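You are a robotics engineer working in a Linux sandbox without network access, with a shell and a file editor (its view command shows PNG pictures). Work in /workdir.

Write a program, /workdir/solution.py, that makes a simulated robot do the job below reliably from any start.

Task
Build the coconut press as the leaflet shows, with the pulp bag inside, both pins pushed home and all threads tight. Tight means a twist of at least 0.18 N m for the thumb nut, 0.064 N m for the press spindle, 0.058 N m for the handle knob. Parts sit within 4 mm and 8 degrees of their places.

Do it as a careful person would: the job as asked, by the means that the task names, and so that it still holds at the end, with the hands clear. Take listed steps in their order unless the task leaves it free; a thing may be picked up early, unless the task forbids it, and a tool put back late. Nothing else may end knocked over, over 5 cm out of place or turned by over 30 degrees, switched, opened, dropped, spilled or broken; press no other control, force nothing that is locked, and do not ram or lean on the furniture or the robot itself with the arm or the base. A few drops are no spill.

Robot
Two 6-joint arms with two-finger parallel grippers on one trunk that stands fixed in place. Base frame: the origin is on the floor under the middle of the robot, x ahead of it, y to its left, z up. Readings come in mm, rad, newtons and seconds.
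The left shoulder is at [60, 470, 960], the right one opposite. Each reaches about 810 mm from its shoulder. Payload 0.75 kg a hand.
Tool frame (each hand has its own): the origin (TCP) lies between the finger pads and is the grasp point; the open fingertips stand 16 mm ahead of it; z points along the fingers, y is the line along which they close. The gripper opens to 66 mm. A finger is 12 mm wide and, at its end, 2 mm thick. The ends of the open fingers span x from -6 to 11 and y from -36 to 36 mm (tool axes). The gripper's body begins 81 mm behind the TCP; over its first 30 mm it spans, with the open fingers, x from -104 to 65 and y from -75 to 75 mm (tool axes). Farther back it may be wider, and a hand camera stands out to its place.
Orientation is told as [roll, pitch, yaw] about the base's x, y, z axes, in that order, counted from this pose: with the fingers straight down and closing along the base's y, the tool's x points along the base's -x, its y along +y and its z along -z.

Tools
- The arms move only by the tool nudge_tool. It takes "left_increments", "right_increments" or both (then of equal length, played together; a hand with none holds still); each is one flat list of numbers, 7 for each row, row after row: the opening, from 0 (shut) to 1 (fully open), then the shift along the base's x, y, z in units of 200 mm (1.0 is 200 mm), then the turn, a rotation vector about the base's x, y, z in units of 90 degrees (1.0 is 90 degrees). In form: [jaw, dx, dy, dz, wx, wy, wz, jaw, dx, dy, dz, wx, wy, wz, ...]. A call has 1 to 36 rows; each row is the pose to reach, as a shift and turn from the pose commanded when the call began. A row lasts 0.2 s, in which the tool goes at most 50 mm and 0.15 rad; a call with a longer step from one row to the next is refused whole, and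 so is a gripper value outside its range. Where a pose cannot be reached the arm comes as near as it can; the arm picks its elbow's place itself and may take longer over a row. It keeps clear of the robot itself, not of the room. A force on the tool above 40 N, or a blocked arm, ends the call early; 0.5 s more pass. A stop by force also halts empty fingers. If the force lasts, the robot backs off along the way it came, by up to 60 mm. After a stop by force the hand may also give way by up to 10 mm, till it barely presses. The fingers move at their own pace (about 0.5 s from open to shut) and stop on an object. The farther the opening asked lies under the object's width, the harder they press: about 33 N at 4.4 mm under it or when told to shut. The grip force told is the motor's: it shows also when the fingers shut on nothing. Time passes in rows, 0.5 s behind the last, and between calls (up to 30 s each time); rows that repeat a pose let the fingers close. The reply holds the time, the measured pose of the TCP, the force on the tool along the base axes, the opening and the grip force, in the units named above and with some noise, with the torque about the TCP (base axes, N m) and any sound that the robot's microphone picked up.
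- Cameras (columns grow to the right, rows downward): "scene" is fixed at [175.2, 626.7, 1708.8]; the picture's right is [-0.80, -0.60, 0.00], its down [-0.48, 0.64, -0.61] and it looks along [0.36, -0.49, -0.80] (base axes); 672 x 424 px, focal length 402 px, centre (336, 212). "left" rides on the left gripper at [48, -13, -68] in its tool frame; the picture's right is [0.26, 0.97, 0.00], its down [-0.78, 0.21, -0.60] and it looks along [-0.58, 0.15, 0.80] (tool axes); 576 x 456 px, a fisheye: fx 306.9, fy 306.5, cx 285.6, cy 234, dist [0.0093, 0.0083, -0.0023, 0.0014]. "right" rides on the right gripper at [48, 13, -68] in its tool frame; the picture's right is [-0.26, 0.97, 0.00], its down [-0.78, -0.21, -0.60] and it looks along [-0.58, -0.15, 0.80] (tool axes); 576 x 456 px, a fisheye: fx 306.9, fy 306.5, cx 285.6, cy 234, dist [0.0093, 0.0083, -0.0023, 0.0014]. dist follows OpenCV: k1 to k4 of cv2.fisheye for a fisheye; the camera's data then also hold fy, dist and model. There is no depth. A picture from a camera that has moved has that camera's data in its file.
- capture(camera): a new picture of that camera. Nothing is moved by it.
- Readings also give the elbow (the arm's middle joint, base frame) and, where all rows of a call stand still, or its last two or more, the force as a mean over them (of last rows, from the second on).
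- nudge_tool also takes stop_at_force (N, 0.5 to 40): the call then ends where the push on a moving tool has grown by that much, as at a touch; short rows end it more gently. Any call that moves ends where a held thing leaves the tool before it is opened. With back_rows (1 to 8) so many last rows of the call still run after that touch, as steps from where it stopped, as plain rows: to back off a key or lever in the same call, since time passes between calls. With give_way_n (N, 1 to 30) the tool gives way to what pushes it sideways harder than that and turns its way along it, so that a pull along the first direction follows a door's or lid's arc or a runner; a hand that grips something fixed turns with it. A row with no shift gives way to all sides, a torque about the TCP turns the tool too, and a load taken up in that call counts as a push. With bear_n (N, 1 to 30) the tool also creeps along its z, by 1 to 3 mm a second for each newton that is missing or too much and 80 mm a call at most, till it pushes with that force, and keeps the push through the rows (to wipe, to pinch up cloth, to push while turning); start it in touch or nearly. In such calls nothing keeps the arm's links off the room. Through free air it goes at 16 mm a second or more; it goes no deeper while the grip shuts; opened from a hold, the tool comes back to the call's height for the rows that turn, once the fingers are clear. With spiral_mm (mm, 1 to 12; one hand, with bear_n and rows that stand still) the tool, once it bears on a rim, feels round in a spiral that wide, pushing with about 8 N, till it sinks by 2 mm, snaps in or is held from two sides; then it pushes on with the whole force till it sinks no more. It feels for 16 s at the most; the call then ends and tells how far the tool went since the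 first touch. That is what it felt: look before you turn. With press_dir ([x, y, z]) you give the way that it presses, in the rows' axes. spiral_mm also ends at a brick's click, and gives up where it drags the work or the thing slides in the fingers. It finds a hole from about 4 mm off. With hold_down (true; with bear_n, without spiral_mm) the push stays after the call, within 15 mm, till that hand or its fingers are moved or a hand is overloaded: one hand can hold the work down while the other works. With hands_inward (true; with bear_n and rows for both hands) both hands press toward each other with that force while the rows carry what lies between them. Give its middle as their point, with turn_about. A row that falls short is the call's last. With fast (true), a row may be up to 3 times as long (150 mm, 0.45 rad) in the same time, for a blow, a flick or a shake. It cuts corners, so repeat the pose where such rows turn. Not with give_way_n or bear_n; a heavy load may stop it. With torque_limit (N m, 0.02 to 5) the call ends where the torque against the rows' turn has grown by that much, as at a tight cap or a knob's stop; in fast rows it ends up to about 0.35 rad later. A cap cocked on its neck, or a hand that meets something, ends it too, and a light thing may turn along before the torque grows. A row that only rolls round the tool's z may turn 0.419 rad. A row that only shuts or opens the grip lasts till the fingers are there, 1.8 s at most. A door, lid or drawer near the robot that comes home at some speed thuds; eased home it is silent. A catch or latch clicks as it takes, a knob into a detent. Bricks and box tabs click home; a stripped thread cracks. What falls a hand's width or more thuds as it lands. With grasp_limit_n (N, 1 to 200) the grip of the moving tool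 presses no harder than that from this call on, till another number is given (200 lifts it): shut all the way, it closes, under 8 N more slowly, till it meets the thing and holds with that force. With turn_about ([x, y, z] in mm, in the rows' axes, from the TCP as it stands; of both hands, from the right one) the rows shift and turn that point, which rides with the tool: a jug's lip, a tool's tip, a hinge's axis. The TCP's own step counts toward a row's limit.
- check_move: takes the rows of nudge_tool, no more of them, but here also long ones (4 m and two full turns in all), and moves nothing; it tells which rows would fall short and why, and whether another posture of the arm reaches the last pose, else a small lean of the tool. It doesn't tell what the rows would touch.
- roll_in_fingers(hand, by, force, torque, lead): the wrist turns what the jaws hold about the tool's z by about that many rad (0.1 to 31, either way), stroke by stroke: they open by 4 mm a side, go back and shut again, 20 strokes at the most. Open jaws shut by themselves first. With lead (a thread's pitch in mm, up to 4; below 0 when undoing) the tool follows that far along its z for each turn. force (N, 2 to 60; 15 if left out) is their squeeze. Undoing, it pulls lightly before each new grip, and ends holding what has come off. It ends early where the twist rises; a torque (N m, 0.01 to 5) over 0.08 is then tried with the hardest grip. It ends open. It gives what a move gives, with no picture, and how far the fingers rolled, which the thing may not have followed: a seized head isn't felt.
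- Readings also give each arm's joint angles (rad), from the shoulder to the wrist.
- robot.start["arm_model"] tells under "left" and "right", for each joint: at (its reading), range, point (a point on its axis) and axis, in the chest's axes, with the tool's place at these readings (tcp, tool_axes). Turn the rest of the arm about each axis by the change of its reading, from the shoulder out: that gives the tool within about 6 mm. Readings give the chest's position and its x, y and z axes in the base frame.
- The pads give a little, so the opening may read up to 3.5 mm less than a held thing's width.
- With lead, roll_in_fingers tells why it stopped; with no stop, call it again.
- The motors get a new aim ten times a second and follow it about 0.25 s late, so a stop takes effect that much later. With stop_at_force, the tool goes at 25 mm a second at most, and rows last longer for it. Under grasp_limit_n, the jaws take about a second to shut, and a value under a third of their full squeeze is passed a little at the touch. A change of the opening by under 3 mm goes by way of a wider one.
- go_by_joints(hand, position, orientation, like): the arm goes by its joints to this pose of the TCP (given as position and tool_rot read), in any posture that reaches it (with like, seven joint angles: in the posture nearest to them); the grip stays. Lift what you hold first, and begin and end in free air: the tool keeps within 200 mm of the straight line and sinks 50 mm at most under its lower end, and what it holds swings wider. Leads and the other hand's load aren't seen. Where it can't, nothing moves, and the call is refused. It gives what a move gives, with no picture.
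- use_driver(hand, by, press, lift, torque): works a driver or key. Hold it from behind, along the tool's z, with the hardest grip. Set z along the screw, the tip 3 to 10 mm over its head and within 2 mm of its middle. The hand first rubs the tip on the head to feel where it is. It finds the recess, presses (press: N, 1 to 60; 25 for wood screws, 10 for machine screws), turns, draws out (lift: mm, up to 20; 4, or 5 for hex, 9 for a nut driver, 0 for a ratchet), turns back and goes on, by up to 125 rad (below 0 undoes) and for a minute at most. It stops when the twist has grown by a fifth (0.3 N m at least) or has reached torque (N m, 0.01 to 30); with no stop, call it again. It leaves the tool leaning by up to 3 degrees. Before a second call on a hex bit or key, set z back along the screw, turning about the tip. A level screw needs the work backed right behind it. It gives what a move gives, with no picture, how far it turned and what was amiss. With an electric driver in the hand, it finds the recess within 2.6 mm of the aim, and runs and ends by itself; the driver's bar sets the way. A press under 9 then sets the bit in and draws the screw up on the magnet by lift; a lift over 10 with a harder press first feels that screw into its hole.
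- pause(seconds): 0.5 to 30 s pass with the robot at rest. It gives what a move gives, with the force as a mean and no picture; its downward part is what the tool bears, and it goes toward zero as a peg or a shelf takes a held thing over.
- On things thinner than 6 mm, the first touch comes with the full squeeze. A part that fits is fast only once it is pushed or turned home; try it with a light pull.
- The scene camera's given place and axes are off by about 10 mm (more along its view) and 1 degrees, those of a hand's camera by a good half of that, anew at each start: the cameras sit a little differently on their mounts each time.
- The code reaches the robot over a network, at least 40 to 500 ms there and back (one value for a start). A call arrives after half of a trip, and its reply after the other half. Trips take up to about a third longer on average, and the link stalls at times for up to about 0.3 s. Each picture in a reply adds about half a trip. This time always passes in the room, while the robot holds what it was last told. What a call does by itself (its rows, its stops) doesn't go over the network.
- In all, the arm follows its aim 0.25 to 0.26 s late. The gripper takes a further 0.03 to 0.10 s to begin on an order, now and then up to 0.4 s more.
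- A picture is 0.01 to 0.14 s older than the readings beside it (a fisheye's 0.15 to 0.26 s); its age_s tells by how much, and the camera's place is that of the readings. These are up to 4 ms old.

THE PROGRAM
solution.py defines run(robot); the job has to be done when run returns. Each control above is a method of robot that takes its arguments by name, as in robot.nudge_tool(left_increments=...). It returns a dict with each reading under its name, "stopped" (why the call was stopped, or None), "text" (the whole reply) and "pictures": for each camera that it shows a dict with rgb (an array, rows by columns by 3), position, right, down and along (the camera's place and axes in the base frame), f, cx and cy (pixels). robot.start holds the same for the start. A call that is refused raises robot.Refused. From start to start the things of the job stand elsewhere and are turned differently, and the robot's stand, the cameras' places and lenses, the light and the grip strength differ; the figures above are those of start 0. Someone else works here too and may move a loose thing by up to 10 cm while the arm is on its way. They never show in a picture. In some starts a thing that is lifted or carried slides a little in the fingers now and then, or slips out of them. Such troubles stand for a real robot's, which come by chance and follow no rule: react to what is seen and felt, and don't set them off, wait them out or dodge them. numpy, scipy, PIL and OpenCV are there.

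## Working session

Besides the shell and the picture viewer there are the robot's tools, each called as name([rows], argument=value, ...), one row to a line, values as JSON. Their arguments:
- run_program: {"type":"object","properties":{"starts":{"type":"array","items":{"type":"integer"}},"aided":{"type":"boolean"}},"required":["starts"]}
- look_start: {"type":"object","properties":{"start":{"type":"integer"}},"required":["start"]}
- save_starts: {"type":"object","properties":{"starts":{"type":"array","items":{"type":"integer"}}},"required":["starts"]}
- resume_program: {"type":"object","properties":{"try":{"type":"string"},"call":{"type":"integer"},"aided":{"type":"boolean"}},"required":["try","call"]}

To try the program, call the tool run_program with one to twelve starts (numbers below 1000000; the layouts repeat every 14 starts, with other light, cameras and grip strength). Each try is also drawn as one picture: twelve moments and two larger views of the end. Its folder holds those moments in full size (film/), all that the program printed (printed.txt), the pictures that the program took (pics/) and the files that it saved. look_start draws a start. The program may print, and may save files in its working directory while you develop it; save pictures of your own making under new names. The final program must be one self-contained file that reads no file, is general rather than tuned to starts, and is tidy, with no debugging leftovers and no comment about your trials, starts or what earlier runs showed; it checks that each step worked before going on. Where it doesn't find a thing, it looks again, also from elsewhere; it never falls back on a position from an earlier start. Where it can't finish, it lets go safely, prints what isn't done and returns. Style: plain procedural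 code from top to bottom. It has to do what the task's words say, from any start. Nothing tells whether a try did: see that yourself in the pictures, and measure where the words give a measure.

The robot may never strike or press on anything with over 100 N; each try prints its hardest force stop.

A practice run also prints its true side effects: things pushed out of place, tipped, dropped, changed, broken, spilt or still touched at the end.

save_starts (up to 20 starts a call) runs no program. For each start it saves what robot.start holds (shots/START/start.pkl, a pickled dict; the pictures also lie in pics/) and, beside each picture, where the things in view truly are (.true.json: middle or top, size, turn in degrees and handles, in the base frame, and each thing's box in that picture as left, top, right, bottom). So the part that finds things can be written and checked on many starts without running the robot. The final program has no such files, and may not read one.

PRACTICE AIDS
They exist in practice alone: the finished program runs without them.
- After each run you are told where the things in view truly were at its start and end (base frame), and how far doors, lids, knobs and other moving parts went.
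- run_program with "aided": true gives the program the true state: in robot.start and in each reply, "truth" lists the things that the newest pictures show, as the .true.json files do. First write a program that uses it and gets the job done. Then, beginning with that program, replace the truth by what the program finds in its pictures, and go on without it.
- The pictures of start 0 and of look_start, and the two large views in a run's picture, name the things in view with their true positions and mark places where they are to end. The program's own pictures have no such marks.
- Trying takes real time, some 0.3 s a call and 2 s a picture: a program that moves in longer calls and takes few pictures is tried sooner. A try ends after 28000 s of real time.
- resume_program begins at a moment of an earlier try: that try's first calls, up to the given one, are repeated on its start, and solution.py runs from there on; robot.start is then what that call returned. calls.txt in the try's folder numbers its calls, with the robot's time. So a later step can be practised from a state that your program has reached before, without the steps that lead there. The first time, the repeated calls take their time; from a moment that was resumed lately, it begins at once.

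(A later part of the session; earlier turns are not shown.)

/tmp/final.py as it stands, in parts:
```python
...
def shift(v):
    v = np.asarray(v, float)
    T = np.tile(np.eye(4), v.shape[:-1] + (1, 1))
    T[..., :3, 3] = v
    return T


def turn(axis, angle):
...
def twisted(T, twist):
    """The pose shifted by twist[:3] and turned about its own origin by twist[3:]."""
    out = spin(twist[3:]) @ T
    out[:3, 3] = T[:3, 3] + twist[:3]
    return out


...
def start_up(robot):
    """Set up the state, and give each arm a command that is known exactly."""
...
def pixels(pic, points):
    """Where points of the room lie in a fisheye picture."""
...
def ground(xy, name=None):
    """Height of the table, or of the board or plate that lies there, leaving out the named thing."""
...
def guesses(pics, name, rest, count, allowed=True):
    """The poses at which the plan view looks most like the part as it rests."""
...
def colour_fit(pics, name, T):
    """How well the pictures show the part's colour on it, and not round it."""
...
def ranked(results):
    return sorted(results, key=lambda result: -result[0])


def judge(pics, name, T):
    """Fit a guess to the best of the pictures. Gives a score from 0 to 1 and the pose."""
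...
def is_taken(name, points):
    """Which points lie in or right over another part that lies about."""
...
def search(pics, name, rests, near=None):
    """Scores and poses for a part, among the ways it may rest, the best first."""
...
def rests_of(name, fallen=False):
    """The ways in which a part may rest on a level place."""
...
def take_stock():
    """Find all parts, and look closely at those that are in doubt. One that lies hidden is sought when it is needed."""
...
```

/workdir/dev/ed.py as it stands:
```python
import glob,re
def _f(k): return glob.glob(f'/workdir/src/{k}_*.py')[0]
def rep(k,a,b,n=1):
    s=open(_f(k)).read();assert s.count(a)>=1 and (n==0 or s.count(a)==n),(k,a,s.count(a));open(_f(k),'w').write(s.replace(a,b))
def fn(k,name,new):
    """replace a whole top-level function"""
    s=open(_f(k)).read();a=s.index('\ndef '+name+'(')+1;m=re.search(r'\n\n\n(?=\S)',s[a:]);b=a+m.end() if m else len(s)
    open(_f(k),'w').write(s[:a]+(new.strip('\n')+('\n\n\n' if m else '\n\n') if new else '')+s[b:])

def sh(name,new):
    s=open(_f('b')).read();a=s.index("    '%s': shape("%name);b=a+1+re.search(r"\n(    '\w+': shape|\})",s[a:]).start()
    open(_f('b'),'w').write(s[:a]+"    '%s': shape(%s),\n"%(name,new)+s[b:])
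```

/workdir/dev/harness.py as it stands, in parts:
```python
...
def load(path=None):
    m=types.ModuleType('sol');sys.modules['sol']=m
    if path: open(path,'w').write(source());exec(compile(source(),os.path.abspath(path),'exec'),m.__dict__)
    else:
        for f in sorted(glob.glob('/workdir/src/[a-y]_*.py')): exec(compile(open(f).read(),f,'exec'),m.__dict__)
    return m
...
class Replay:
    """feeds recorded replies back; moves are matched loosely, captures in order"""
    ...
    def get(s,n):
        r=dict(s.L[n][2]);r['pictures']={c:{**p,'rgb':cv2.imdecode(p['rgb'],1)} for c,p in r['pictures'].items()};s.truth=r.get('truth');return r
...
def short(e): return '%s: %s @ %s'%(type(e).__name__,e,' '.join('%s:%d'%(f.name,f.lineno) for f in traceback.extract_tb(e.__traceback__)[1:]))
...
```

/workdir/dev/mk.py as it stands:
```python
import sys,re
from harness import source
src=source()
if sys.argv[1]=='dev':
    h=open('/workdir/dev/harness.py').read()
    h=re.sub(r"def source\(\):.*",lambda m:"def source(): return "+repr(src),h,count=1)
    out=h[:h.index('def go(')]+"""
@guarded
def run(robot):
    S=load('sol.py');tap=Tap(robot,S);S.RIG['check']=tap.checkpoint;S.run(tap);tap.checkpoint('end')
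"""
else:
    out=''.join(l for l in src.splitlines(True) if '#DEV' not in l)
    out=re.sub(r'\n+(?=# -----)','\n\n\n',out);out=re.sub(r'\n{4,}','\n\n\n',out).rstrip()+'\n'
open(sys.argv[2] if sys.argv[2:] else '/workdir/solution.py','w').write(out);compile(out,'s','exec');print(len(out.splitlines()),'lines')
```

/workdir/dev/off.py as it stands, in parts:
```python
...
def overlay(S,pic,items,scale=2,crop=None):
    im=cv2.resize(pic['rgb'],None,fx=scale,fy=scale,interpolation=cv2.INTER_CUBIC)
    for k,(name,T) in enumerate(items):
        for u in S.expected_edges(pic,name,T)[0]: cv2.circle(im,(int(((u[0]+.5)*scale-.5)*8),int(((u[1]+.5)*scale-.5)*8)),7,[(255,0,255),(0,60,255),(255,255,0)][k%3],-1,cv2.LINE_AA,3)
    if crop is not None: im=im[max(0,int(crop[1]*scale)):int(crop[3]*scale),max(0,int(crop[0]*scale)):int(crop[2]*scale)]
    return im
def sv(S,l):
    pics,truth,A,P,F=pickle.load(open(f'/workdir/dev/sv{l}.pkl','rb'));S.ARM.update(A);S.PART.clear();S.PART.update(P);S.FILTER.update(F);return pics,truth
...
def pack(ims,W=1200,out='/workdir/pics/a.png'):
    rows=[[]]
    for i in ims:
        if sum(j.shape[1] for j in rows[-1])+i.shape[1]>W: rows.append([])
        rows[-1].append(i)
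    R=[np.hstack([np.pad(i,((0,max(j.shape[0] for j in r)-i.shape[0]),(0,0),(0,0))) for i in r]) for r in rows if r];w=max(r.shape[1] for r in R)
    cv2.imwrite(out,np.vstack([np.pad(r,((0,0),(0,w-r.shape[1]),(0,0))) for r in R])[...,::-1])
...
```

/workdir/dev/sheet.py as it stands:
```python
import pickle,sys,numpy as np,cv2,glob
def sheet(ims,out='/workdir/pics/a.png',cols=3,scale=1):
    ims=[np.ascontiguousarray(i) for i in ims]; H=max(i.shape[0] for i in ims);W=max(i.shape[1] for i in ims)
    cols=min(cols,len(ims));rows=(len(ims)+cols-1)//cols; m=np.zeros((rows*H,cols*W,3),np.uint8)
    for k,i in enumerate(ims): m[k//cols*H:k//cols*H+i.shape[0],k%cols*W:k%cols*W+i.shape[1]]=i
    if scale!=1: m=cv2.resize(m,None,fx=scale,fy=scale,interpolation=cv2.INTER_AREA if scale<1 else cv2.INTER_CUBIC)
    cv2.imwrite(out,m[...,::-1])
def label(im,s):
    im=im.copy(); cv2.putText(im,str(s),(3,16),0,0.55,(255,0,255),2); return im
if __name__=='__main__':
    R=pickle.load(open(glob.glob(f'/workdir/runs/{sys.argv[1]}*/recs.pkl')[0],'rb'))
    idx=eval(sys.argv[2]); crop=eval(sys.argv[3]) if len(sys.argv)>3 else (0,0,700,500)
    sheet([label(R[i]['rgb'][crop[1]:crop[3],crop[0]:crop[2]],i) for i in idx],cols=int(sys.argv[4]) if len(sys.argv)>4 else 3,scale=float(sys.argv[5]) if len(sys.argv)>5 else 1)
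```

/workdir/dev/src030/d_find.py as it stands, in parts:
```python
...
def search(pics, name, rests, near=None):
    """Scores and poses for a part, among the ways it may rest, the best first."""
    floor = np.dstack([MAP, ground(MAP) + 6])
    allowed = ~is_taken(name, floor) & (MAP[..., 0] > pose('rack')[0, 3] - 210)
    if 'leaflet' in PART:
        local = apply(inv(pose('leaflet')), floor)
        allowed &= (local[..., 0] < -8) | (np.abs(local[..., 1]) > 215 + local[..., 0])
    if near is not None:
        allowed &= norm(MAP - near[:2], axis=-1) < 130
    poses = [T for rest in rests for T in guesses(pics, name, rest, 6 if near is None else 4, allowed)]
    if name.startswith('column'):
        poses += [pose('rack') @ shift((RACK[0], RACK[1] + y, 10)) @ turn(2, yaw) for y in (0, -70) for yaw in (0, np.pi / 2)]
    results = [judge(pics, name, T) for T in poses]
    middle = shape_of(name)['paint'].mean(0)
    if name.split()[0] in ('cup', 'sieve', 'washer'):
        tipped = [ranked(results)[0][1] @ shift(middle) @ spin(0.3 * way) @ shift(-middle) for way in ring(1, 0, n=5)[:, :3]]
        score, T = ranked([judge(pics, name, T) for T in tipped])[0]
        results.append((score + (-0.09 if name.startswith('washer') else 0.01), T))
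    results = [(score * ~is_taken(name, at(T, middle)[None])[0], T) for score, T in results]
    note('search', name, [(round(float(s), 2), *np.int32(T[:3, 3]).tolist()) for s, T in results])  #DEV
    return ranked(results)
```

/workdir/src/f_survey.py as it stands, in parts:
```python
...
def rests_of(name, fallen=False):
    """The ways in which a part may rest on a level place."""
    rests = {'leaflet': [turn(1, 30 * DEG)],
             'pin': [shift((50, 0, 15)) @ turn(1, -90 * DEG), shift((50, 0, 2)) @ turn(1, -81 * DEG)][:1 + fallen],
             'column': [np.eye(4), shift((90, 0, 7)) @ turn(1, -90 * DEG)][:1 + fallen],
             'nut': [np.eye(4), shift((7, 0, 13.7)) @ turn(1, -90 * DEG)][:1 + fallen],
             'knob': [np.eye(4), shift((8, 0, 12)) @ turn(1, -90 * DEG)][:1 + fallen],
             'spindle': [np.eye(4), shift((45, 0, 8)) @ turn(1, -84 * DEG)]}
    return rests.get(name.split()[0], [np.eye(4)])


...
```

run_program(starts=[50,57,69,68,53,65], aided=true)

```text
start 50: the program ran to its end; ended at 389 s after 130 calls; force stops 0; side effects: none; picture: runs/031_start50/film.png
truly, at the start (base frame, mm): press base middle [491.0, 23.0, 775.0], turned -179.0 degrees; square column middle [576.0, -292.0, 839.0], turned -90.0 degrees; locking pin middle [401.0, -262.0, 766.0], turned -90.0 degrees; thick washer middle [390.0, -197.0, 753.0], turned 106.0 degrees; square column middle [576.0, -362.0, 839.0], turned -90.0 degrees; locking pin middle [401.0, -318.0, 766.0], turned -90.0 degrees; thick washer middle [546.0, -128.0, 753.0], turned -147.0 degrees; milk cup middle [384.0, 306.0, 766.0], turned -90.0 degrees; little sieve middle [331.0, 92.0, 752.0], turned -3.0 degrees; spouted pan middle [575.0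, 449.0, 759.0], turned 124.0 degrees; drain dish middle [604.0, 244.0, 763.0], turned -90.0 degrees; perforated barrel middle [478.0, 238.0, 785.0], turned -90.0 degrees; pulp bag middle [353.0, -395.0, 777.0], turned 31.0 degrees; pressure disc middle [396.0, 441.0, 770.0], turned -54.0 degrees; cross bar middle [719.0, -266.0, 754.0], turned -65.0 degrees; turning handle middle [682.0, -101.0, 746.0], turned 6.0 degrees
truly, at the end (base frame, mm): press base middle [491.0, 23.0, 775.0], turned -179.0 degrees; square column middle [576.0, -292.0, 839.0], turned -90.0 degrees; locking pin middle [401.0, -262.0, 766.0], turned -90.0 degrees; thick washer middle [390.0, -197.0, 753.0], turned 106.0 degrees; square column middle [576.0, -362.0, 839.0], turned -90.0 degrees; locking pin middle [401.0, -318.0, 766.0], turned -90.0 degrees; thick washer middle [546.0, -128.0, 753.0], turned -147.0 degrees; milk cup middle [384.0, 306.0, 766.0], turned -90.0 degrees; little sieve middle [331.0, 92.0, 752.0], turned -3.0 degrees; spouted pan middle [575.0, 449.0, 759.0], turned 124.0 degrees; drain dish middle [604.0, 244.0, 763.0], turned -90.0 degrees; perforated barrel middle [478.0, 238.0, 785.0], turned -90.0 degrees; pulp bag middle [353.0, -395.0, 777.0], turned 31.0 degrees; pressure disc middle [396.0, 441.0, 770.0], turned -54.0 degrees; cross bar middle [719.0, -266.0, 754.0], turned -65.0 degrees; turning handle middle [682.0, -101.0, 746.0], turned 6.0 degrees
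NameError: name 'key' is not defined @ run:93 run:2252 checkpoint:39

start 57: the program ran to its end; ended at 231 s after 97 calls; force stops 0; side effects: none; picture: runs/031_start57/film.png
truly, at the start (base frame, mm): press base middle [516.0, 42.0, 775.0], turned -90.0 degrees; square column middle [576.0, -292.0, 839.0], turned -90.0 degrees; locking pin middle [401.0, -262.0, 766.0], turned -90.0 degrees; thick washer middle [373.0, -406.0, 750.0], turned -167.0 degrees; square column middle [576.0, -362.0, 839.0], turned -90.0 degrees; locking pin middle [401.0, -318.0, 766.0], turned -90.0 degrees; thick washer middle [387.0, -299.0, 753.0], turned -89.0 degrees; milk cup middle [369.0, 61.0, 756.0], turned -83.0 degrees; little sieve middle [451.0, 500.0, 752.0], turned -160.0 degrees; spouted pan middle [601.0, 409.0, 759.0], turned -106.0 degrees; drain dish middle [604.0, 244.0, 763.0], turned -90.0 degrees; perforated barrel middle [349.0, 245.0, 785.0], turned -161.0 degrees; pulp bag middle [335.0, -128.0, 776.0], turned 160.0 degrees; pressure disc middle [339.0, 385.0, 769.0], turned 7.0 degrees; cross bar middle [680.0, -151.0, 755.0], turned -85.0 degrees; turning handle middle [311.0, -288.0, 746.0], turned 86.0 degrees
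truly, at the end (base frame, mm): press base middle [516.0, 42.0, 775.0], turned -90.0 degrees; square column middle [576.0, -292.0, 839.0], turned -90.0 degrees; thick washer middle [373.0, -406.0, 750.0], turned -167.0 degrees; square column middle [576.0, -362.0, 839.0], turned -90.0 degrees; locking pin middle [401.0, -318.0, 766.0], turned -90.0 degrees; milk cup middle [369.0, 61.0, 756.0], turned -83.0 degrees; little sieve middle [451.0, 500.0, 752.0], turned -160.0 degrees; spouted pan middle [601.0, 409.0, 759.0], turned -106.0 degrees; drain dish middle [604.0, 244.0, 763.0], turned -90.0 degrees; perforated barrel middle [349.0, 245.0, 785.0], turned -161.0 degrees; pulp bag middle [335.0, -128.0, 776.0], turned 160.0 degrees; pressure disc middle [339.0, 385.0, 769.0], turned 7.0 degrees; cross bar middle [680.0, -151.0, 755.0], turned -85.0 degrees; turning handle middle [311.0, -288.0, 746.0], turned 86.0 degrees; thumb nut middle [631.0, -443.0, 747.0], turned -154.0 degrees; thumb nut middle [343.0, -11.0, 747.0], turned -86.0 degrees
NameError: name 'key' is not defined @ run:93 run:2252 checkpoint:39

start 69: the program ran to its end; ended at 237 s after 97 calls; force stops 0; side effects: none; picture: runs/031_start69/film.png
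truly, at the start (base frame, mm): press base middle [519.0, -39.0, 775.0], turned 0.0 degrees; square column middle [526.0, -342.0, 839.0], turned -90.0 degrees; locking pin middle [351.0, -312.0, 766.0], turned -90.0 degrees; square column middle [526.0, -412.0, 839.0], turned -90.0 degrees; locking pin middle [351.0, -368.0, 766.0], turned -90.0 degrees; thick washer middle [450.0, -584.0, 743.0], turned 170.0 degrees; milk cup middle [306.0, 266.0, 766.0], turned -83.0 degrees; little sieve middle [310.0, 71.0, 752.0], turned 44.0 degrees; spouted pan middle [554.0, 371.0, 759.0], turned 103.0 degrees; drain dish middle [554.0, 194.0, 763.0], turned -90.0 degrees; perforated barrel middle [428.0, 188.0, 785.0], turned -90.0 degrees; pulp bag middle [348.0, -224.0, 777.0], turned -90.0 degrees; pressure disc middle [298.0, 368.0, 770.0], turned 150.0 degrees; cross bar middle [672.0, -274.0, 749.0], turned 104.0 degrees; turning handle middle [602.0, -459.0, 754.0], turned 7.0 degrees; thumb nut middle [305.0, -54.0, 747.0], turned -119.0 degrees
truly, at the end (base frame, mm): press base middle [519.0, -39.0, 775.0], turned 0.0 degrees; square column middle [526.0, -342.0, 839.0], turned -90.0 degrees; locking pin middle [351.0, -312.0, 766.0], turned -90.0 degrees; thick washer middle [628.0, -462.0, 743.0], turned -109.0 degrees; square column middle [526.0, -412.0, 839.0], turned -90.0 degrees; locking pin middle [351.0, -368.0, 766.0], turned -90.0 degrees; thick washer middle [450.0, -584.0, 743.0], turned 170.0 degrees; milk cup middle [306.0, 266.0, 766.0], turned -83.0 degrees; little sieve middle [310.0, 71.0, 752.0], turned 44.0 degrees; spouted pan middle [554.0, 371.0, 759.0], turned 103.0 degrees; drain dish middle [554.0, 194.0, 763.0], turned -90.0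 degrees; perforated barrel middle [428.0, 188.0, 785.0], turned -90.0 degrees; pulp bag middle [348.0, -224.0, 777.0], turned -90.0 degrees; pressure disc middle [298.0, 368.0, 770.0], turned 150.0 degrees; cross bar middle [672.0, -274.0, 749.0], turned 104.0 degrees; turning handle middle [602.0, -459.0, 754.0], turned 7.0 degrees
NameError: name 'key' is not defined @ run:93 run:2252 checkpoint:39

start 68: the program ran to its end; ended at 162 s after 87 calls; force stops 0; side effects: none; picture: runs/031_start68/film.png
truly, at the start (base frame, mm): press base middle [461.0, -22.0, 775.0], turned -90.0 degrees; square column middle [526.0, -342.0, 839.0], turned -90.0 degrees; locking pin middle [351.0, -312.0, 766.0], turned -90.0 degrees; thick washer middle [484.0, -521.0, 743.0], turned -70.0 degrees; square column middle [526.0, -412.0, 839.0], turned -90.0 degrees; locking pin middle [351.0, -368.0, 766.0], turned -90.0 degrees; thick washer middle [427.0, -513.0, 743.0], turned -23.0 degrees; milk cup middle [300.0, 245.0, 766.0], turned -178.0 degrees; little sieve middle [352.0, 447.0, 752.0], turned -10.0 degrees; spouted pan middle [522.0, 413.0, 758.0], turned -106.0 degrees; drain dish middle [566.0, 205.0, 763.0], turned -83.0 degrees; perforated barrel middle [428.0, 188.0, 785.0], turned -90.0 degrees; pulp bag middle [323.0, -481.0, 773.0], turned -51.0 degrees; pressure disc middle [294.0, 71.0, 760.0], turned -75.0 degrees; cross bar middle [591.0, -312.0, 767.0], turned -90.0 degrees; turning handle middle [685.0, -260.0, 746.0], turned 50.0 degrees
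truly, at the end (base frame, mm): press base middle [461.0, -22.0, 775.0], turned -90.0 degrees; square column middle [526.0, -342.0, 839.0], turned -90.0 degrees; locking pin middle [351.0, -312.0, 766.0], turned -90.0 degrees; thick washer middle [484.0, -521.0, 743.0], turned -70.0 degrees; square column middle [526.0, -412.0, 839.0], turned -90.0 degrees; locking pin middle [351.0, -368.0, 766.0], turned -90.0 degrees; thick washer middle [427.0, -513.0, 743.0], turned -23.0 degrees; milk cup middle [300.0, 245.0, 766.0], turned -178.0 degrees; little sieve middle [352.0, 447.0, 752.0], turned -10.0 degrees; spouted pan middle [522.0, 413.0, 758.0], turned -106.0 degrees; drain dish middle [566.0, 205.0, 763.0], turned -83.0 degrees; perforated barrel middle [428.0, 188.0, 785.0], turned -90.0 degrees; pulp bag middle [323.0, -481.0, 773.0], turned -51.0 degrees; pressure disc middle [294.0, 71.0, 760.0], turned -75.0 degrees; cross bar middle [591.0, -312.0, 767.0], turned -90.0 degrees; turning handle middle [685.0, -260.0, 746.0], turned 50.0 degrees
NameError: name 'key' is not defined @ run:93 run:2252 checkpoint:39

start 53: the program ran to its end; ended at 185 s after 88 calls; force stops 0; side effects: none; picture: runs/031_start53/film.png
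truly, at the start (base frame, mm): press base middle [603.0, 29.0, 775.0], turned -13.0 degrees; square column middle [626.0, -292.0, 839.0], turned -90.0 degrees; locking pin middle [451.0, -262.0, 766.0], turned -90.0 degrees; thick washer middle [544.0, -147.0, 753.0], turned -13.0 degrees; square column middle [626.0, -362.0, 839.0], turned -90.0 degrees; locking pin middle [451.0, -318.0, 766.0], turned -90.0 degrees; thick washer middle [717.0, -474.0, 743.0], turned -19.0 degrees; milk cup middle [379.0, 408.0, 762.0], turned -23.0 degrees; little sieve middle [409.0, 203.0, 762.0], turned 110.0 degrees; spouted pan middle [650.0, 472.0, 757.0], turned -75.0 degrees; drain dish middle [654.0, 244.0, 763.0], turned -90.0 degrees; perforated barrel middle [535.0, 261.0, 785.0], turned -174.0 degrees; pulp bag middle [420.0, -166.0, 777.0], turned 15.0 degrees; pressure disc middle [494.0, 493.0, 765.0], turned -118.0 degrees; cross bar middle [691.0, -262.0, 767.0], turned -90.0 degrees; turning handle middle [458.0, -461.0, 746.0], turned -68.0 degrees
truly, at the end (base frame, mm): press base middle [603.0, 29.0, 775.0], turned -13.0 degrees; square column middle [626.0, -292.0, 839.0], turned -90.0 degrees; locking pin middle [451.0, -262.0, 766.0], turned -90.0 degrees; thick washer middle [544.0, -147.0, 753.0], turned -13.0 degrees; square column middle [626.0, -362.0, 839.0], turned -90.0 degrees; locking pin middle [451.0, -318.0, 766.0], turned -90.0 degrees; thick washer middle [717.0, -474.0, 743.0], turned -19.0 degrees; milk cup middle [379.0, 408.0, 762.0], turned -23.0 degrees; little sieve middle [409.0, 203.0, 762.0], turned 110.0 degrees; spouted pan middle [650.0, 472.0, 757.0], turned -75.0 degrees; drain dish middle [654.0, 244.0, 763.0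], turned -90.0 degrees; perforated barrel middle [535.0, 261.0, 785.0], turned -174.0 degrees; pulp bag middle [420.0, -166.0, 777.0], turned 15.0 degrees; pressure disc middle [494.0, 493.0, 765.0], turned -118.0 degrees; cross bar middle [691.0, -262.0, 767.0], turned -90.0 degrees; turning handle middle [458.0, -461.0, 746.0], turned -68.0 degrees
NameError: name 'key' is not defined @ run:93 run:2252 checkpoint:39

start 65: the program ran to its end; ended at 164 s after 87 calls; force stops 0; side effects: none; picture: runs/031_start65/film.png
truly, at the start (base frame, mm): press base middle [505.0, 53.0, 775.0], turned 3.0 degrees; square column middle [576.0, -292.0, 839.0], turned -90.0 degrees; locking pin middle [401.0, -262.0, 766.0], turned -90.0 degrees; thick washer middle [614.0, -345.0, 753.0], turned -163.0 degrees; square column middle [576.0, -362.0, 839.0], turned -90.0 degrees; locking pin middle [401.0, -318.0, 766.0], turned -90.0 degrees; thick washer middle [543.0, -130.0, 753.0], turned -179.0 degrees; milk cup middle [354.0, 299.0, 766.0], turned -129.0 degrees; little sieve middle [336.0, 146.0, 752.0], turned 168.0 degrees; spouted pan middle [570.0, 442.0, 759.0], turned 24.0 degrees; drain dish middle [604.0, 244.0, 763.0], turned -90.0 degrees; perforated barrel middle [478.0, 238.0, 785.0], turned -90.0 degrees; pulp bag middle [398.0, -174.0, 777.0], turned -90.0 degrees; pressure disc middle [352.0, 457.0, 769.0], turned 161.0 degrees; cross bar middle [672.0, -178.0, 763.0], turned 169.0 degrees; turning handle middle [511.0, -327.0, 764.0], turned -90.0 degrees
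truly, at the end (base frame, mm): press base middle [505.0, 53.0, 775.0], turned 3.0 degrees; square column middle [576.0, -292.0, 839.0], turned -90.0 degrees; locking pin middle [401.0, -262.0, 766.0], turned -90.0 degrees; square column middle [576.0, -362.0, 839.0], turned -90.0 degrees; locking pin middle [401.0, -318.0, 766.0], turned -90.0 degrees; thick washer middle [543.0, -130.0, 753.0], turned -179.0 degrees; milk cup middle [354.0, 299.0, 766.0], turned -129.0 degrees; little sieve middle [336.0, 146.0, 752.0], turned 168.0 degrees; spouted pan middle [570.0, 442.0, 759.0], turned 24.0 degrees; drain dish middle [604.0, 244.0, 763.0], turned -90.0 degrees; perforated barrel middle [478.0, 238.0, 785.0], turned -90.0 degrees; pulp bag middle [398.0, -174.0, 777.0], turned -90.0 degrees; pressure disc middle [352.0, 457.0, 769.0], turned 161.0 degrees; cross bar middle [672.0, -178.0, 763.0], turned 169.0 degrees; turning handle middle [511.0, -327.0, 764.0], turned -90.0 degrees; thumb nut middle [331.0, -124.0, 747.0], turned 2.0 degrees
NameError: name 'key' is not defined @ run:93 run:2252 checkpoint:39
```

```bash
cd /workdir/dev; sed -i "s/out=h\[:h.index('def go(')\]+/out=h+/" mk.py; python mk.py dev; ./R 031; ./L 031_50 89 131 "search|LOCATE" | cut -c1-250
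```

```text
114 lines
== 031_start50
<88 STOCK spindle 0.32> <88 STOCK washer 2 0.36> <99 LOCATE spindle 0.34 [ 389.7 -179.4 757.8] 0.07> <110 LOCATE spindle 0.32 [ 429. -202.3 758.2] 0.07> <119 LOCATE spindle 0.33 [379.5 327.1 748.8] 0.94> <130 LOCATE washer 2 0.88 [ 547.3 -130.1 750.6] 1.00>
== 031_start53

== 031_start57
<87 STOCK washer 2 0.43> <97 LOCATE washer 2 0.45 [ 374.7 -408.2 743. ] 0.99>
== 031_start65

== 031_start68

== 031_start69
<87 STOCK washer 2 0.25> <97 LOCATE washer 2 0.21 [ 629.5 -434.4 742.4] 0.99>
99 search spindle [(0.19, 404, -162, 750), (0.15, 576, -43, 755), (0.18, 416, -215, 750), (0.2, 439, -125, 743), (0.0, 414, -204, 756), (0.05, 493, -132, 750), (0.28, 428, -148, 747), (0.34, 389, -179
99 LOCATE spindle 0.34 [389.7 -179.4 757.8] 0.07
110 search spindle [(0.17, 299, -182, 740), (0.23, 428, -121, 743), (0.18, 363, -120, 744), (0.21, 480, -119, 745), (0.32, 429, -202, 758), (0.0, 376, -252, 756), (0.15, 489, -131, 752), (0.19, 409, -
110 LOCATE spindle 0.32 [429. -202.3 758.2] 0.07
119 search spindle [(0.14, 318, 230, 741), (0.16, 403, 325, 752), (0.2, 398, 394, 751), (0.19, 426, 253, 748), (0.0, 407, 350, 753), (0.0, 402, 233, 757), (0.13, 344, 318, 747), (0.06, 345, 266, 747)]
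119 LOCATE spindle 0.33 [379.5 327.1 748.8] 0.94
119 search washer 2 [(0.83, 547, -130, 751), (0.31, 676, -241, 739), (0.37, 431, -153, 745), (0.17, 360, -114, 740), (0.28, 459, -112, 740), (0.23, 612, -114, 739), (0.75, 547, -130, 750)]
130 search washer 2 [(0.87, 547, -130, 750), (0.51, 419, -146, 750), (0.23, 456, -112, 738), (0.27, 613, -114, 744), (0.8, 547, -130, 750)]
130 LOCATE washer 2 0.88 [547.3 -130.1 750.6] 1.00
```

```bash
cd /workdir/dev; cat v.py; cat off.py; cat t4.py; ./L 031_50 86 88 "search spindle" | cut -c1-400; grep "search spindle" ../runs/031_start50/log.txt | head -1; python - <<'E'
import pickle
P,F,_=pickle.load(open('st8.pkl','rb'));print(P['spindle']['T'].round(2),P['spindle'].get('score'))
E
```

```text
"""v.py run:calls ... [z=zoom] [r=row]: pictures of those calls with the fitted edges"""
from off import *
o=dict(a.split('=') for a in sys.argv[1:] if '=' in a);z=float(o.get('z',0));ims=[]
for a in [a for a in sys.argv[1:] if ':' in a]:
  run,want=a.split(':');run=run.replace('_','_start')+'*'*('_' not in run);want=list(map(int,want.split(',')));n0=int(open(rundir(run)+'/n0').read())
  seen=[s for s in stream(rundir(run)+'/seen.pkl') if s[1] not in('fingers','rack','board')];last=None
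  for n,(name,kw,r) in enumerate(calls(run,False),n0):
    if name=='capture': last=n,r['pictures'][kw['camera']]['rgb']
    if n in want:
        im=cv2.imdecode(last[1],1);k=z or .69;im=cv2.resize(im,None,fx=k,fy=k,interpolation=cv2.INTER_CUBIC if k>1 else cv2.INTER_AREA)
        for j,s in enumerate({s[1]:s for s in seen if s[0]==last[0]}.values()):
            for u in s[5][:9999*int(o.get('e',1))]: cv2.circle(im,tuple(np.int32(((u+.5)*k-.5)*8)),5,[(255,0,255),(0,90,255),(255,255,0),(255,0,0)][j%4],-1,cv2.LINE_AA,3)
        if z: im=cv2.getRectSubPix(im,(int(o.get('w',400)),int(o.get('h',330))),(float(o.get('c',286))*k,float(o.get('r',215))*k))
        ims.append(label(im,last[0]))
    if n>max(want): break
pack(ims)
from harness import *
from sheet import sheet,label
def runof(l): return f'0{"09" if l<12 else "10"}_start{l+14}'
def survey_pics(S,l):
    R=Replay(runof(l),S);S.start_up(R);pics=[];truth={}
    while R.n+1<len(R.L):
        n,kw,_=R.L[R.n+1]
        if n=='capture': pics.append(S.snap(kw['camera']));truth.update({(t['name'],round(t['centre'][0]/6),round(t['centre'][1]/6)):t for t in R.truth})
        else: S.take_reply(R.nudge_tool())
    return pics,list(truth.values())
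def overlay(S,pic,items,scale=2,crop=None):
    im=cv2.resize(pic['rgb'],None,fx=scale,fy=scale,interpolation=cv2.INTER_CUBIC)
    for k,(name,T) in enumerate(items):
        for u in S.expected_edges(pic,name,T)[0]: cv2.circle(im,(int(((u[0]+.5)*scale-.5)*8),int(((u[1]+.5)*scale-.5)*8)),7,[(255,0,255),(0,60,255),(255,255,0)][k%3],-1,cv2.LINE_AA,3)
    if crop is not None: im=im[max(0,int(crop[1]*scale)):int(crop[3]*scale),max(0,int(crop[0]*scale)):int(crop[2]*scale)]
    return im
def sv(S,l):
    pics,truth,A,P,F=pickle.load(open(f'/workdir/dev/sv{l}.pkl','rb'));S.ARM.update(A);S.PART.clear();S.PART.update(P);S.FILTER.update(F);return pics,truth
def crops(S,pics,P,n=2,half=40,scale=3):
    """n best crops round a point"""
    P=np.array([P],float);ok=[p for p in pics if S.sample(p['clear'],S.pixels(p,P))[0]]
    ok.sort(key=lambda p:S.norm(p['camera'][:3,3]-P));out=[]
    for p in ok[:n]:
        u=S.pixels(p,P)[0];out.append(cv2.resize(cv2.getRectSubPix(p['rgb'],(2*half,2*half),tuple(map(float,u))),None,fx=scale,fy=scale,interpolation=cv2.INTER_CUBIC))
    return out
def side(S,p,T,r,z0,z1,k=4,name=None):
    """picture laid on the plane through the part's axis that faces the camera; ticks every 10 mm"""
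    e=S.at(S.inv(T),p['camera'][:3,3]);u=np.cross([0,0,1],e);u/=S.norm(u)
    a,z=np.arange(-r,r,1/k),np.arange(z1,z0,-1/k)
    im=cv2.remap(p['rgb'],np.float32(S.pixels(p,S.apply(T,a[None,:,None]*u+z[:,None,None]*S.UP))),None,cv2.INTER_CUBIC)
    for t in range(-(-z0//10)*10,z1,10): y=int((z1-t)*k);im[y:y+1,:10]=255;im[y:y+1,int(r*k)-1:int(r*k)+2]=(255,0,255);cv2.putText(im,str(t),(10,y+4),0,.35,(255,255,0))
    for t in range(-(r//10)*10,r,10): im[:8,int((t+r)*k)]=255
    cv2.putText(im,'el%d'%np.degrees(np.arctan2(e[2]-(z0+z1)/2,S.norm(e[:2]))),(30,20),0,.4,(255,0,255))
    return im
def pack(ims,W=1200,out='/workdir/pics/a.png'):
    rows=[[]]
    for i in ims:
        if sum(j.shape[1] for j in rows[-1])+i.shape[1]>W: rows.append([])
        rows[-1].append(i)
    R=[np.hstack([np.pad(i,((0,max(j.shape[0] for j in r)-i.shape[0]),(0,0),(0,0))) for i in r]) for r in rows if r];w=max(r.shape[1] for r in R)
    cv2.imwrite(out,np.vstack([np.pad(r,((0,0),(0,w-r.shape[1]),(0,0))) for r in R])[...,::-1])
def seen_pics(S,run,pred):
    """(pic,name,T,match,call) for logged sightings"""
    n0=int(open(rundir(run)+'/n0').read());seen={}
    for s in stream(rundir(run)+'/seen.pkl'):
        if pred(s): seen.setdefault(s[0],[]).append(s)
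    out=[];w={}
    for n,(name,kw,r) in enumerate(calls(run,False),n0):
        if 'left_width' in r: w={h:r[h+'_width'] for h in S.HANDS}
        if name=='capture' and n in seen and len(seen[n])<8:
            h=kw['camera'];p=dict(r['pictures'][h]);T=S.shift(p['position']);T[:3,:3]=S.Rotation.from_matrix(np.c_[p['right'],p['down'],p['along']]).as_matrix()
            p.update(hand=h,width=w[h],read=S.inverse(h,T@S.inv(S.camera_mount(h,np.zeros(6))))[0],rgb=cv2.GaussianBlur(cv2.imdecode(p['rgb'],1),(0,0),.6));S.attend(p)
            for s in seen[n]: out.append((dict(p,camera=s[4]),s[1],s[3],s[2],n))
    return out
def flat(S,p,T,a0,a1,b0,b1,k):
    """picture laid on the x-y plane of T"""
    a,b=np.arange(a0,a1,1/k),np.arange(b1,b0,-1/k)
    im=cv2.remap(p['rgb'],np.float32(S.pixels(p,S.apply(T,np.stack(np.broadcast_arrays(a[None],b[:,None],0),-1)))),None,cv2.INTER_CUBIC);im=np.uint8(255*(im/255)**.7)
    for t in range(-(-b0//10)*10,b1,10): y=int((b1-t)*k);im[y:y+1,:10]=255;cv2.putText(im,str(t),(10,y+4),0,.35,(255,255,0))
    for t in range(-(-a0//10)*10,a1,10): im[:8,int((t-a0)*k)]=255
    return im
from off import *
S=load();ims=[]
for l in eval(sys.argv[1]):
    pics,truth=sv(S,l);t0=time.time();log=[];S.note=lambda *a,**k:log.append(a)
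    out=[]
    for p in pics: p['other arm']=(np.zeros((1,1,3)),np.ones(1))
    for n in S.BY_SIZE: sc,T=S.search(pics,n,S.rests_of(n))[0];S.put(n,S.with_hole_found(pics,n,T) if n[:3]=='col' else T,S.LOOSE);S.PART[n].update(score=sc,lost=sc<.25)
    for n in S.BY_SIZE:
        f=S.shape_of(n);c=S.at(S.pose(n),(0,0,(f['solids'][:,5].min()+f['solids'][:,6].max())/2))
        d=[S.norm((c-t['centre'])) for t in truth if n.split()[0] in t['name'].split()]
        (S.PART[n]['score']<.48 or d and min(d)>19) and out.append('%s%d%s'%(n[:3],100*S.PART[n]['score'],'(!%d)'%min(d) if d and min(d)>19 else ''))
    print(l,*out,round(time.time()-t0))
    for p in pics: p.pop('grain',0)
    pickle.dump((S.PART,S.FILTER,log),open(f'st{l}.pkl','wb'))
88 search spindle [(0.22, 376, -208, 748), (0.26, 722, 467, 742), (0.29, 378, 329, 749), (0.24, 367, 287, 746), (0.15, 325, 366, 739), (0.22, 329, -365, 739), (0.3, 431, -202, 758), (0.32, 492, -132, 
88 search spindle [(0.21, 376, -208, 748), (0.26, 722, 467, 742), (0.29, 378, 329, 749), (0.24, 367, 287, 746), (0.15, 325, 366, 739), (0.22, 329, -365, 739), (0.3, 431, -203, 758), (0.31, 492, -132, 
88 202 search spindle [(0.22, 376, -208, 748), (0.26, 722, 467, 742), (0.29, 378, 329, 749), (0.24, 367, 287, 746), (0.15, 325, 366, 739), (0.22, 329, -365, 739), (0.3, 431, -202, 758), (0.32, 492, -132, 753), (0.29, 671, -205, 748), (0.24, 384, -146, 754), (0.23, 376, 114, 745), (0.28, 407, -117, 749)]
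[[ 0.0000e+00  1.0000e+00 -3.0000e-02  4.3102e+02]
 [-5.0000e-02  3.0000e-02  1.0000e+00 -2.0299e+02]
 [ 1.0000e+00 -0.0000e+00  5.0000e-02  7.5846e+02]
 [ 0.0000e+00  0.0000e+00  0.0000e+00  1.0000e+00]] 0.3507023175375274
```

View /workdir/runs/031_start50/film.png

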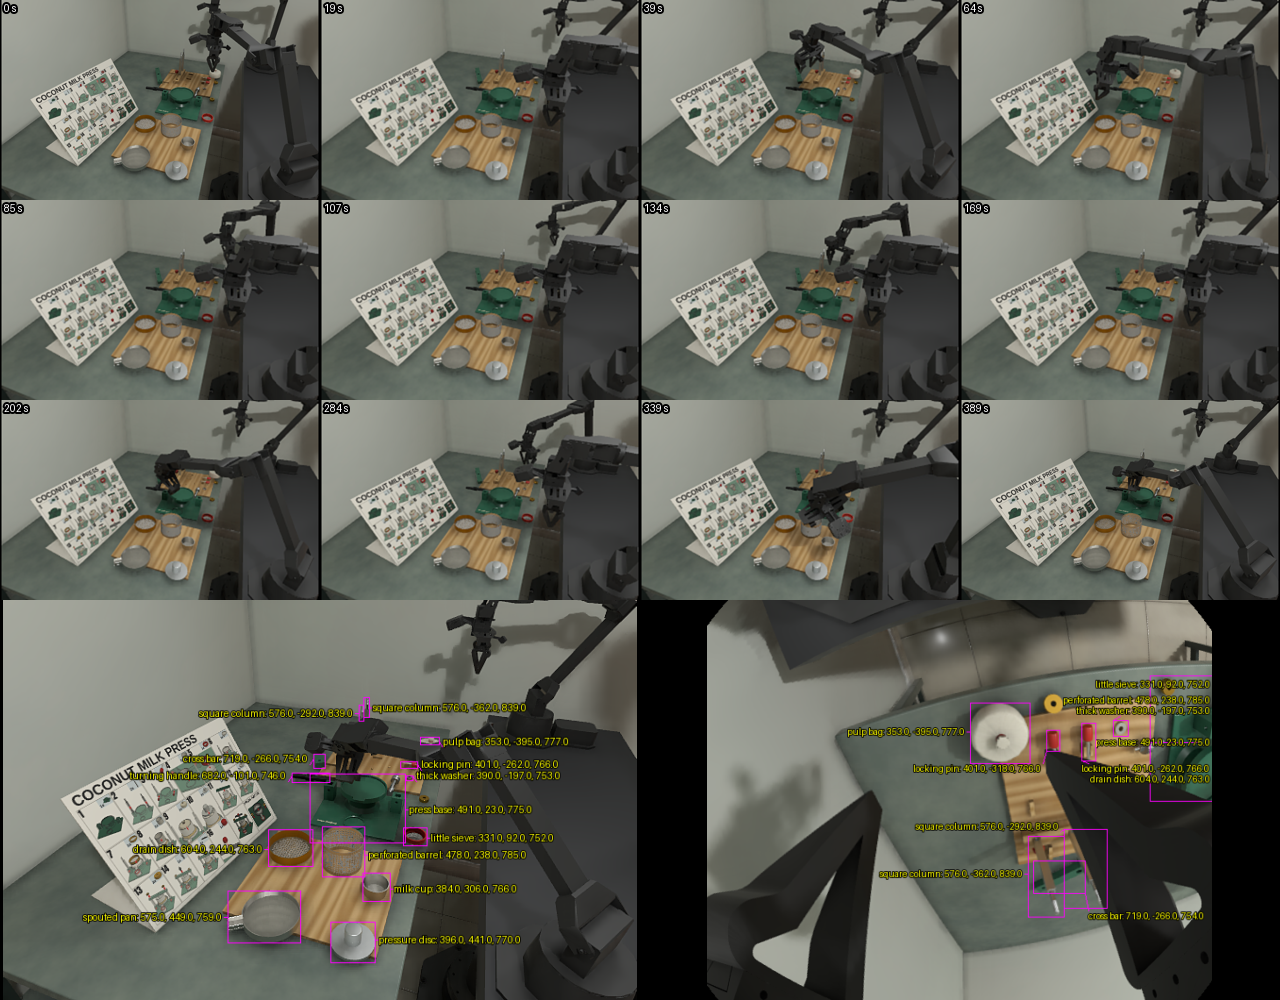

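```bash
cd /workdir/dev; cat rc.py; cat > /tmp/s1.py <<'E'
import sys;sys.path.insert(0,'/workdir/dev')
from off import *
S=load();R=Replay('031_start50',S);log=[];S.note=lambda *a,**k:log.append(a);S.start_up(R)
keep=[];old=S.look_round
def lr(n,p):
    r=old(n,p);keep.append((n,p,r));return r
S.look_round=lr
oc=S.calibrate
def cal(): 
    keep.append(oc());return keep[-1]
S.calibrate=cal
try: S.take_stock()
except BaseException as e: print(short(e))
pickle.dump((keep,S.ARM,S.PART,S.FILTER),open('/tmp/s50.pkl','wb'))
ims=[]
for n,p,(sc,T,pics) in keep[1:3]:
    for pic in pics:
        u=S.pixels(pic,np.array([[470,-203,758.]]))[0];ims.append(cv2.getRectSubPix(overlay(S,pic,[(n,T)]),(300,300),tuple(map(float,2*u))))
pack(ims)
E
python /tmp/s1.py
```

```text
from harness import *
S=load();R=Replay(sys.argv[1],S);S.note=lambda *a,**k:0;S.start_up(R)
pics=[]
def snap0(h,snap=S.snap):
    while R.L[R.n+1][0]!='capture': R.n+=1;S.take_reply(R.get(R.n))
    return snap(R.L[R.n+1][1]['camera'])
S.snap=snap0;S.travel=S.park=S.set_jaw=lambda *a:0
S.calibrate();print(S.pose('rack')[:3,3],S.pose('board')[:3,3],S.pose('base')[:3,3])
```

View /workdir/pics/a.png

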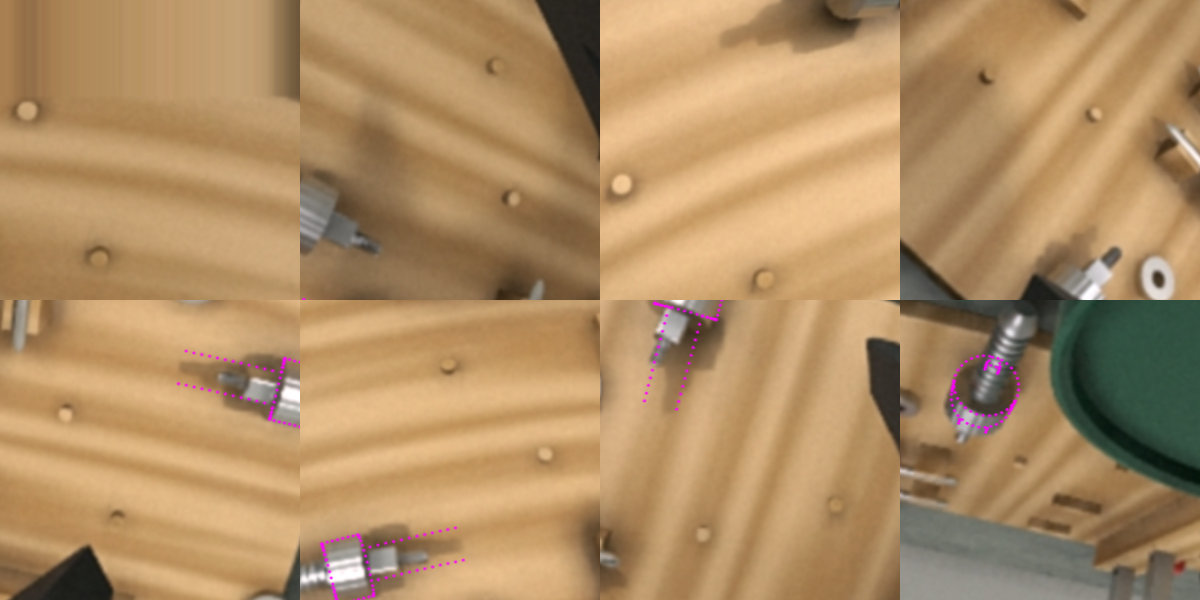

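```bash
cd /workdir/dev; cat > /tmp/s2.py <<'E'
import sys;sys.path.insert(0,'/workdir/dev')
from off import *
S=load();keep,A,P,F=pickle.load(open('/tmp/s50.pkl','rb'));S.ARM.update(A);S.PART.update(P);S.FILTER.update(F);S.note=lambda *a,**k:0
n,p,(sc,T,pics)=keep[2]
ims=[]
c=S.at(T,(0,0,54));yaw=np.arctan2(T[1,2],T[0,2])
for ang in (-90,-84,-78):
    U=S.shift(c)@S.turn(2,yaw)@S.turn(1,ang*S.DEG)@S.shift((0,0,-54))
    for pp in (keep[0],pics):
        sc,V=S.judge(pp,'spindle',U);print(ang,sc,V[:3,3],V[:3,2]*100,S.colour_fit(pp,'spindle',V))
for pic in pics:
    u=S.pixels(pic,c[None])[0];ims.append(cv2.getRectSubPix(overlay(S,pic,[(n,V)]),(300,300),tuple(map(float,2*u))))
pack(ims)
for pp,near in((keep[0],None),(pics,c)):
    print([ (np.int32(S.at(g,(0,0,54))[:2]).tolist(),int(np.arctan2(g[1,2],g[0,2])/S.DEG)) for g in S.guesses(pp,'spindle',S.rests_of('spindle')[1],6,~S.is_taken('spindle',np.dstack([S.MAP,S.ground(S.MAP)+6]))&(S.MAP[...,0]>300))])
E
python /tmp/s2.py
```

```text
-90 0.29853877003570184 [427.7 -95.9 762.4] [ -1.1 -99.8   5.6] 0.3258737308498768
-90 0.32161550040570397 [429.4 -94.8 761.6] [ -3.6 -99.9   2.1] 0.2814319119967807
-84 0.3706268342144431 [431.2 -98.8 753.7] [ -7.8 -97.3  21.6] 0.36246310003506427
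-84 0.43070800676114473 [431.5 -99.  752.4] [ -8.3 -97.1  22.6] 0.20162957357279332
-78 0.3712947462433985 [431.7 -99.2 752.6] [ -8.6 -96.8  23.4] 0.3444950238471426
-78 0.43433392532347126 [431.6 -99.4 751.7] [ -8.7 -96.6  24.2] 0.20025416581049874
[([429, -155], 92), ([544, -125], 3), ([674, -250], -84), ([366, 59], -100), ([357, -112], 171), ([390, -203], 84)]
[([429, -155], 92), ([390, -203], 76), ([542, -129], 3), ([359, -112], 171), ([312, -73], 84), ([312, -123], 84)]
```

View /workdir/pics/a.png

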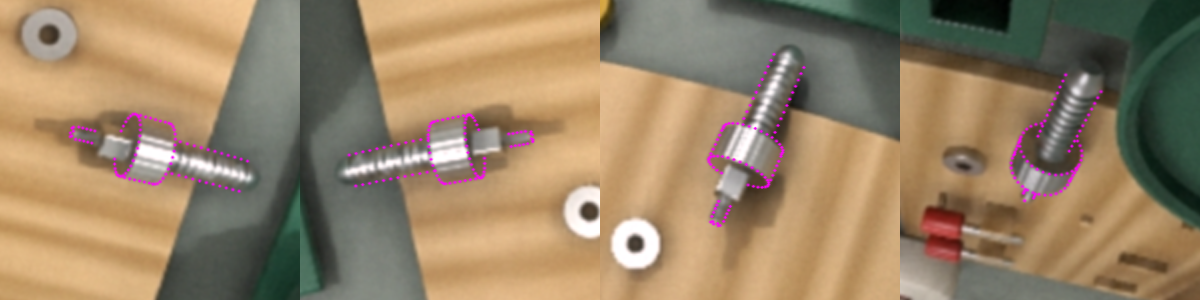

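```bash
cd /workdir/dev; python - <<'E'
from ed import *
rep('d',"""    results = [judge(pics, name, T) for T in poses]
    middle""","""    if name == 'spindle':
        poses += [twisted(T @ shift(54 * UP), np.r_[0, 0, 0, np.pi * UP]) @ shift(-54 * UP) for T in poses if T[2, 2] < 0.5]
    results = [judge(pics, name, T) for T in poses]
    middle""")
rep('f',"shift((45, 0, 8)) @ turn(1, -84 * DEG)]}","shift((45, 0, 5)) @ turn(1, -81 * DEG)]}")
E
cat > /tmp/s3.py <<'E'
import sys;sys.path.insert(0,'/workdir/dev')
from off import *
S=load();S.note=lambda *a,**k:0
r=S.ring
paints=[S.SHAPES['spindle']['paint'],np.vstack([r(10,61.5,n=10),r(13.2,54,n=5),r(7,30,n=5)])[:,:3]]
def test(tag,pics,near=None):
    o=[]
    for p in paints:
        S.SHAPES['spindle']['paint']=p
        R=S.search(pics,'spindle',S.rests_of('spindle'),near);b=R[0];sec=[x for x in R if S.norm((x[1]-b[1])[:3,3])>25][0]
        o.append('%.2f %s %.2f | %.2f'%(b[0],np.int32(b[1][:3,3]),b[1][2,2],sec[0]))
    print(tag,*o,sep='   ')
for l in eval(sys.argv[1]):
    pics,truth=sv(S,l);P,F,_=pickle.load(open(f'/workdir/dev/st{l}.pkl','rb'));S.PART.update(P);S.FILTER.update(F)
    for p in pics: p['other arm']=(np.zeros((1,1,3)),np.ones(1))
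    test(l,pics)
    if l==0:
        keep,A,P,F=pickle.load(open('/tmp/s50.pkl','rb'));S.ARM.update(A);S.PART.update(P);S.FILTER.update(F)
        test(50,keep[0]);test('50c',keep[2][2][2],np.array([430,-150,0]))
E
cat par.sh; time bash par.sh /tmp/s3.py
```

```text
#!/bin/bash
python $1 "range(7)" $2 > /tmp/o1 2>&1 & python $1 "range(7,14)" $2 > /tmp/o2 2>&1; wait; cat /tmp/o1 /tmp/o2 | sed 's/np.float64//g'
0   0.55 [ 729 -200  741] 1.00 | 0.36   0.50 [ 728 -200  741] 1.00 | 0.32
50   0.38 [ 491 -118  745] 0.04 | 0.30   0.32 [ 433 -144  746] 0.13 | 0.30
50c   0.43 [431 -99 752] 0.23 | 0.30   0.53 [431 -99 752] 0.23 | 0.31
1   0.62 [ 538 -226  752] 1.00 | 0.38   0.54 [ 538 -226  752] 1.00 | 0.32
2   0.66 [ 649 -368  755] 1.00 | 0.34   0.61 [ 649 -368  755] 1.00 | 0.32
3   0.55 [ 326 -214  740] 1.00 | 0.28   0.54 [ 326 -214  740] 1.00 | 0.33
4   0.72 [ 455 -153  742] 1.00 | 0.26   0.67 [ 455 -153  742] 1.00 | 0.36
5   0.44 [ 371 -448  740] 1.00 | 0.32   0.41 [ 371 -448  740] 1.00 | 0.34
6   0.56 [ 300 -130  742] 1.00 | 0.30   0.56 [ 300 -130  742] 1.00 | 0.30
7   0.55 [ 647 -361  754] 1.00 | 0.27   0.51 [ 647 -361  754] 1.00 | 0.27
8   0.37 [ 491 -131  751] 0.13 | 0.30   0.29 [ 667 -185  746] 0.21 | 0.29
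9   0.57 [ 530 -432  743] 1.00 | 0.29   0.56 [ 530 -432  743] 1.00 | 0.28
10   0.63 [ 358 -369  753] 1.00 | 0.29   0.59 [ 358 -369  753] 1.00 | 0.29
11   0.49 [ 746 -284  742] 1.00 | 0.43   0.44 [ 746 -284  742] 1.00 | 0.26
12   0.63 [682 -32 741] 1.00 | 0.30   0.61 [682 -32 741] 1.00 | 0.26
13   0.80 [ 352 -408  752] 1.00 | 0.32   0.67 [ 352 -408  752] 1.00 | 0.30
real	1m4.568s
user	1m54.279s
sys	0m3.036s
```

```bash
cd /workdir/dev; python - <<'E'
from ed import *
rep('d',"""    if name == 'spindle':
        poses += [twisted(T @ shift(54 * UP), np.r_[0, 0, 0, np.pi * UP]) @ shift(-54 * UP) for T in poses if T[2, 2] < 0.5]
    results = [judge(pics, name, T) for T in poses]
""","""    results = [judge(pics, name, T) for T in poses]
    if name == 'spindle':
        for T in [T for _, T in ranked(results) if T[2, 2] < 0.5][:4]:
            collar = shift(at(T, 54 * UP)) @ turn(2, np.arctan2(T[1, 2], T[0, 2]))
            results += [judge(pics, name, collar @ turn(1, slope * DEG) @ shift(-54 * UP)) for slope in (-79, 79)]
""")
rep('f',"shift((45, 0, 5)) @ turn(1, -81 * DEG)]}","shift((45, 0, 8)) @ turn(1, -84 * DEG)]}")
E
sed -i 's/r(13.2,54,n=5),r(7,30,n=5)/r(13.2,54,n=4),r(7,30,n=4)/' /tmp/s3.py; time bash par.sh /tmp/s3.py
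```

```text
0   0.55 [ 729 -200  741] 1.00 | 0.32   0.51 [ 729 -200  741] 1.00 | 0.27
50   0.39 [430 -98 753] 0.23 | 0.31   0.45 [430 -98 753] 0.23 | 0.36
50c   0.43 [431 -99 751] 0.24 | 0.32   0.55 [431 -99 751] 0.24 | 0.32
1   0.62 [ 538 -226  752] 1.00 | 0.35   0.55 [ 538 -226  752] 1.00 | 0.37
2   0.66 [ 649 -368  755] 1.00 | 0.28   0.62 [ 649 -368  755] 1.00 | 0.29
3   0.55 [ 326 -214  740] 1.00 | 0.35   0.54 [ 326 -214  740] 1.00 | 0.33
4   0.72 [ 455 -153  742] 1.00 | 0.31   0.65 [ 455 -153  742] 1.00 | 0.33
5   0.44 [ 371 -448  740] 1.00 | 0.30   0.42 [ 371 -448  740] 1.00 | 0.41
6   0.56 [ 300 -130  742] 1.00 | 0.28   0.56 [ 300 -130  742] 1.00 | 0.29
7   0.55 [ 647 -361  754] 1.00 | 0.34   0.51 [ 647 -361  754] 1.00 | 0.30
8   0.45 [432 -98 753] 0.24 | 0.35   0.51 [431 -98 753] 0.24 | 0.37
9   0.57 [ 530 -432  743] 1.00 | 0.31   0.56 [ 530 -432  743] 1.00 | 0.29
10   0.63 [ 358 -369  753] 1.00 | 0.38   0.59 [ 358 -369  753] 1.00 | 0.29
11   0.49 [ 746 -284  742] 1.00 | 0.29   0.45 [ 746 -284  742] 1.00 | 0.27
12   0.63 [682 -32 741] 1.00 | 0.26   0.62 [682 -32 741] 1.00 | 0.30
13   0.80 [ 352 -408  752] 1.00 | 0.32   0.71 [ 352 -408  752] 1.00 | 0.31
real	1m6.131s
user	1m54.549s
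sys	0m2.987s
```

```bash
cd /workdir/dev; python mk.py dev
```

```text
114 lines
```

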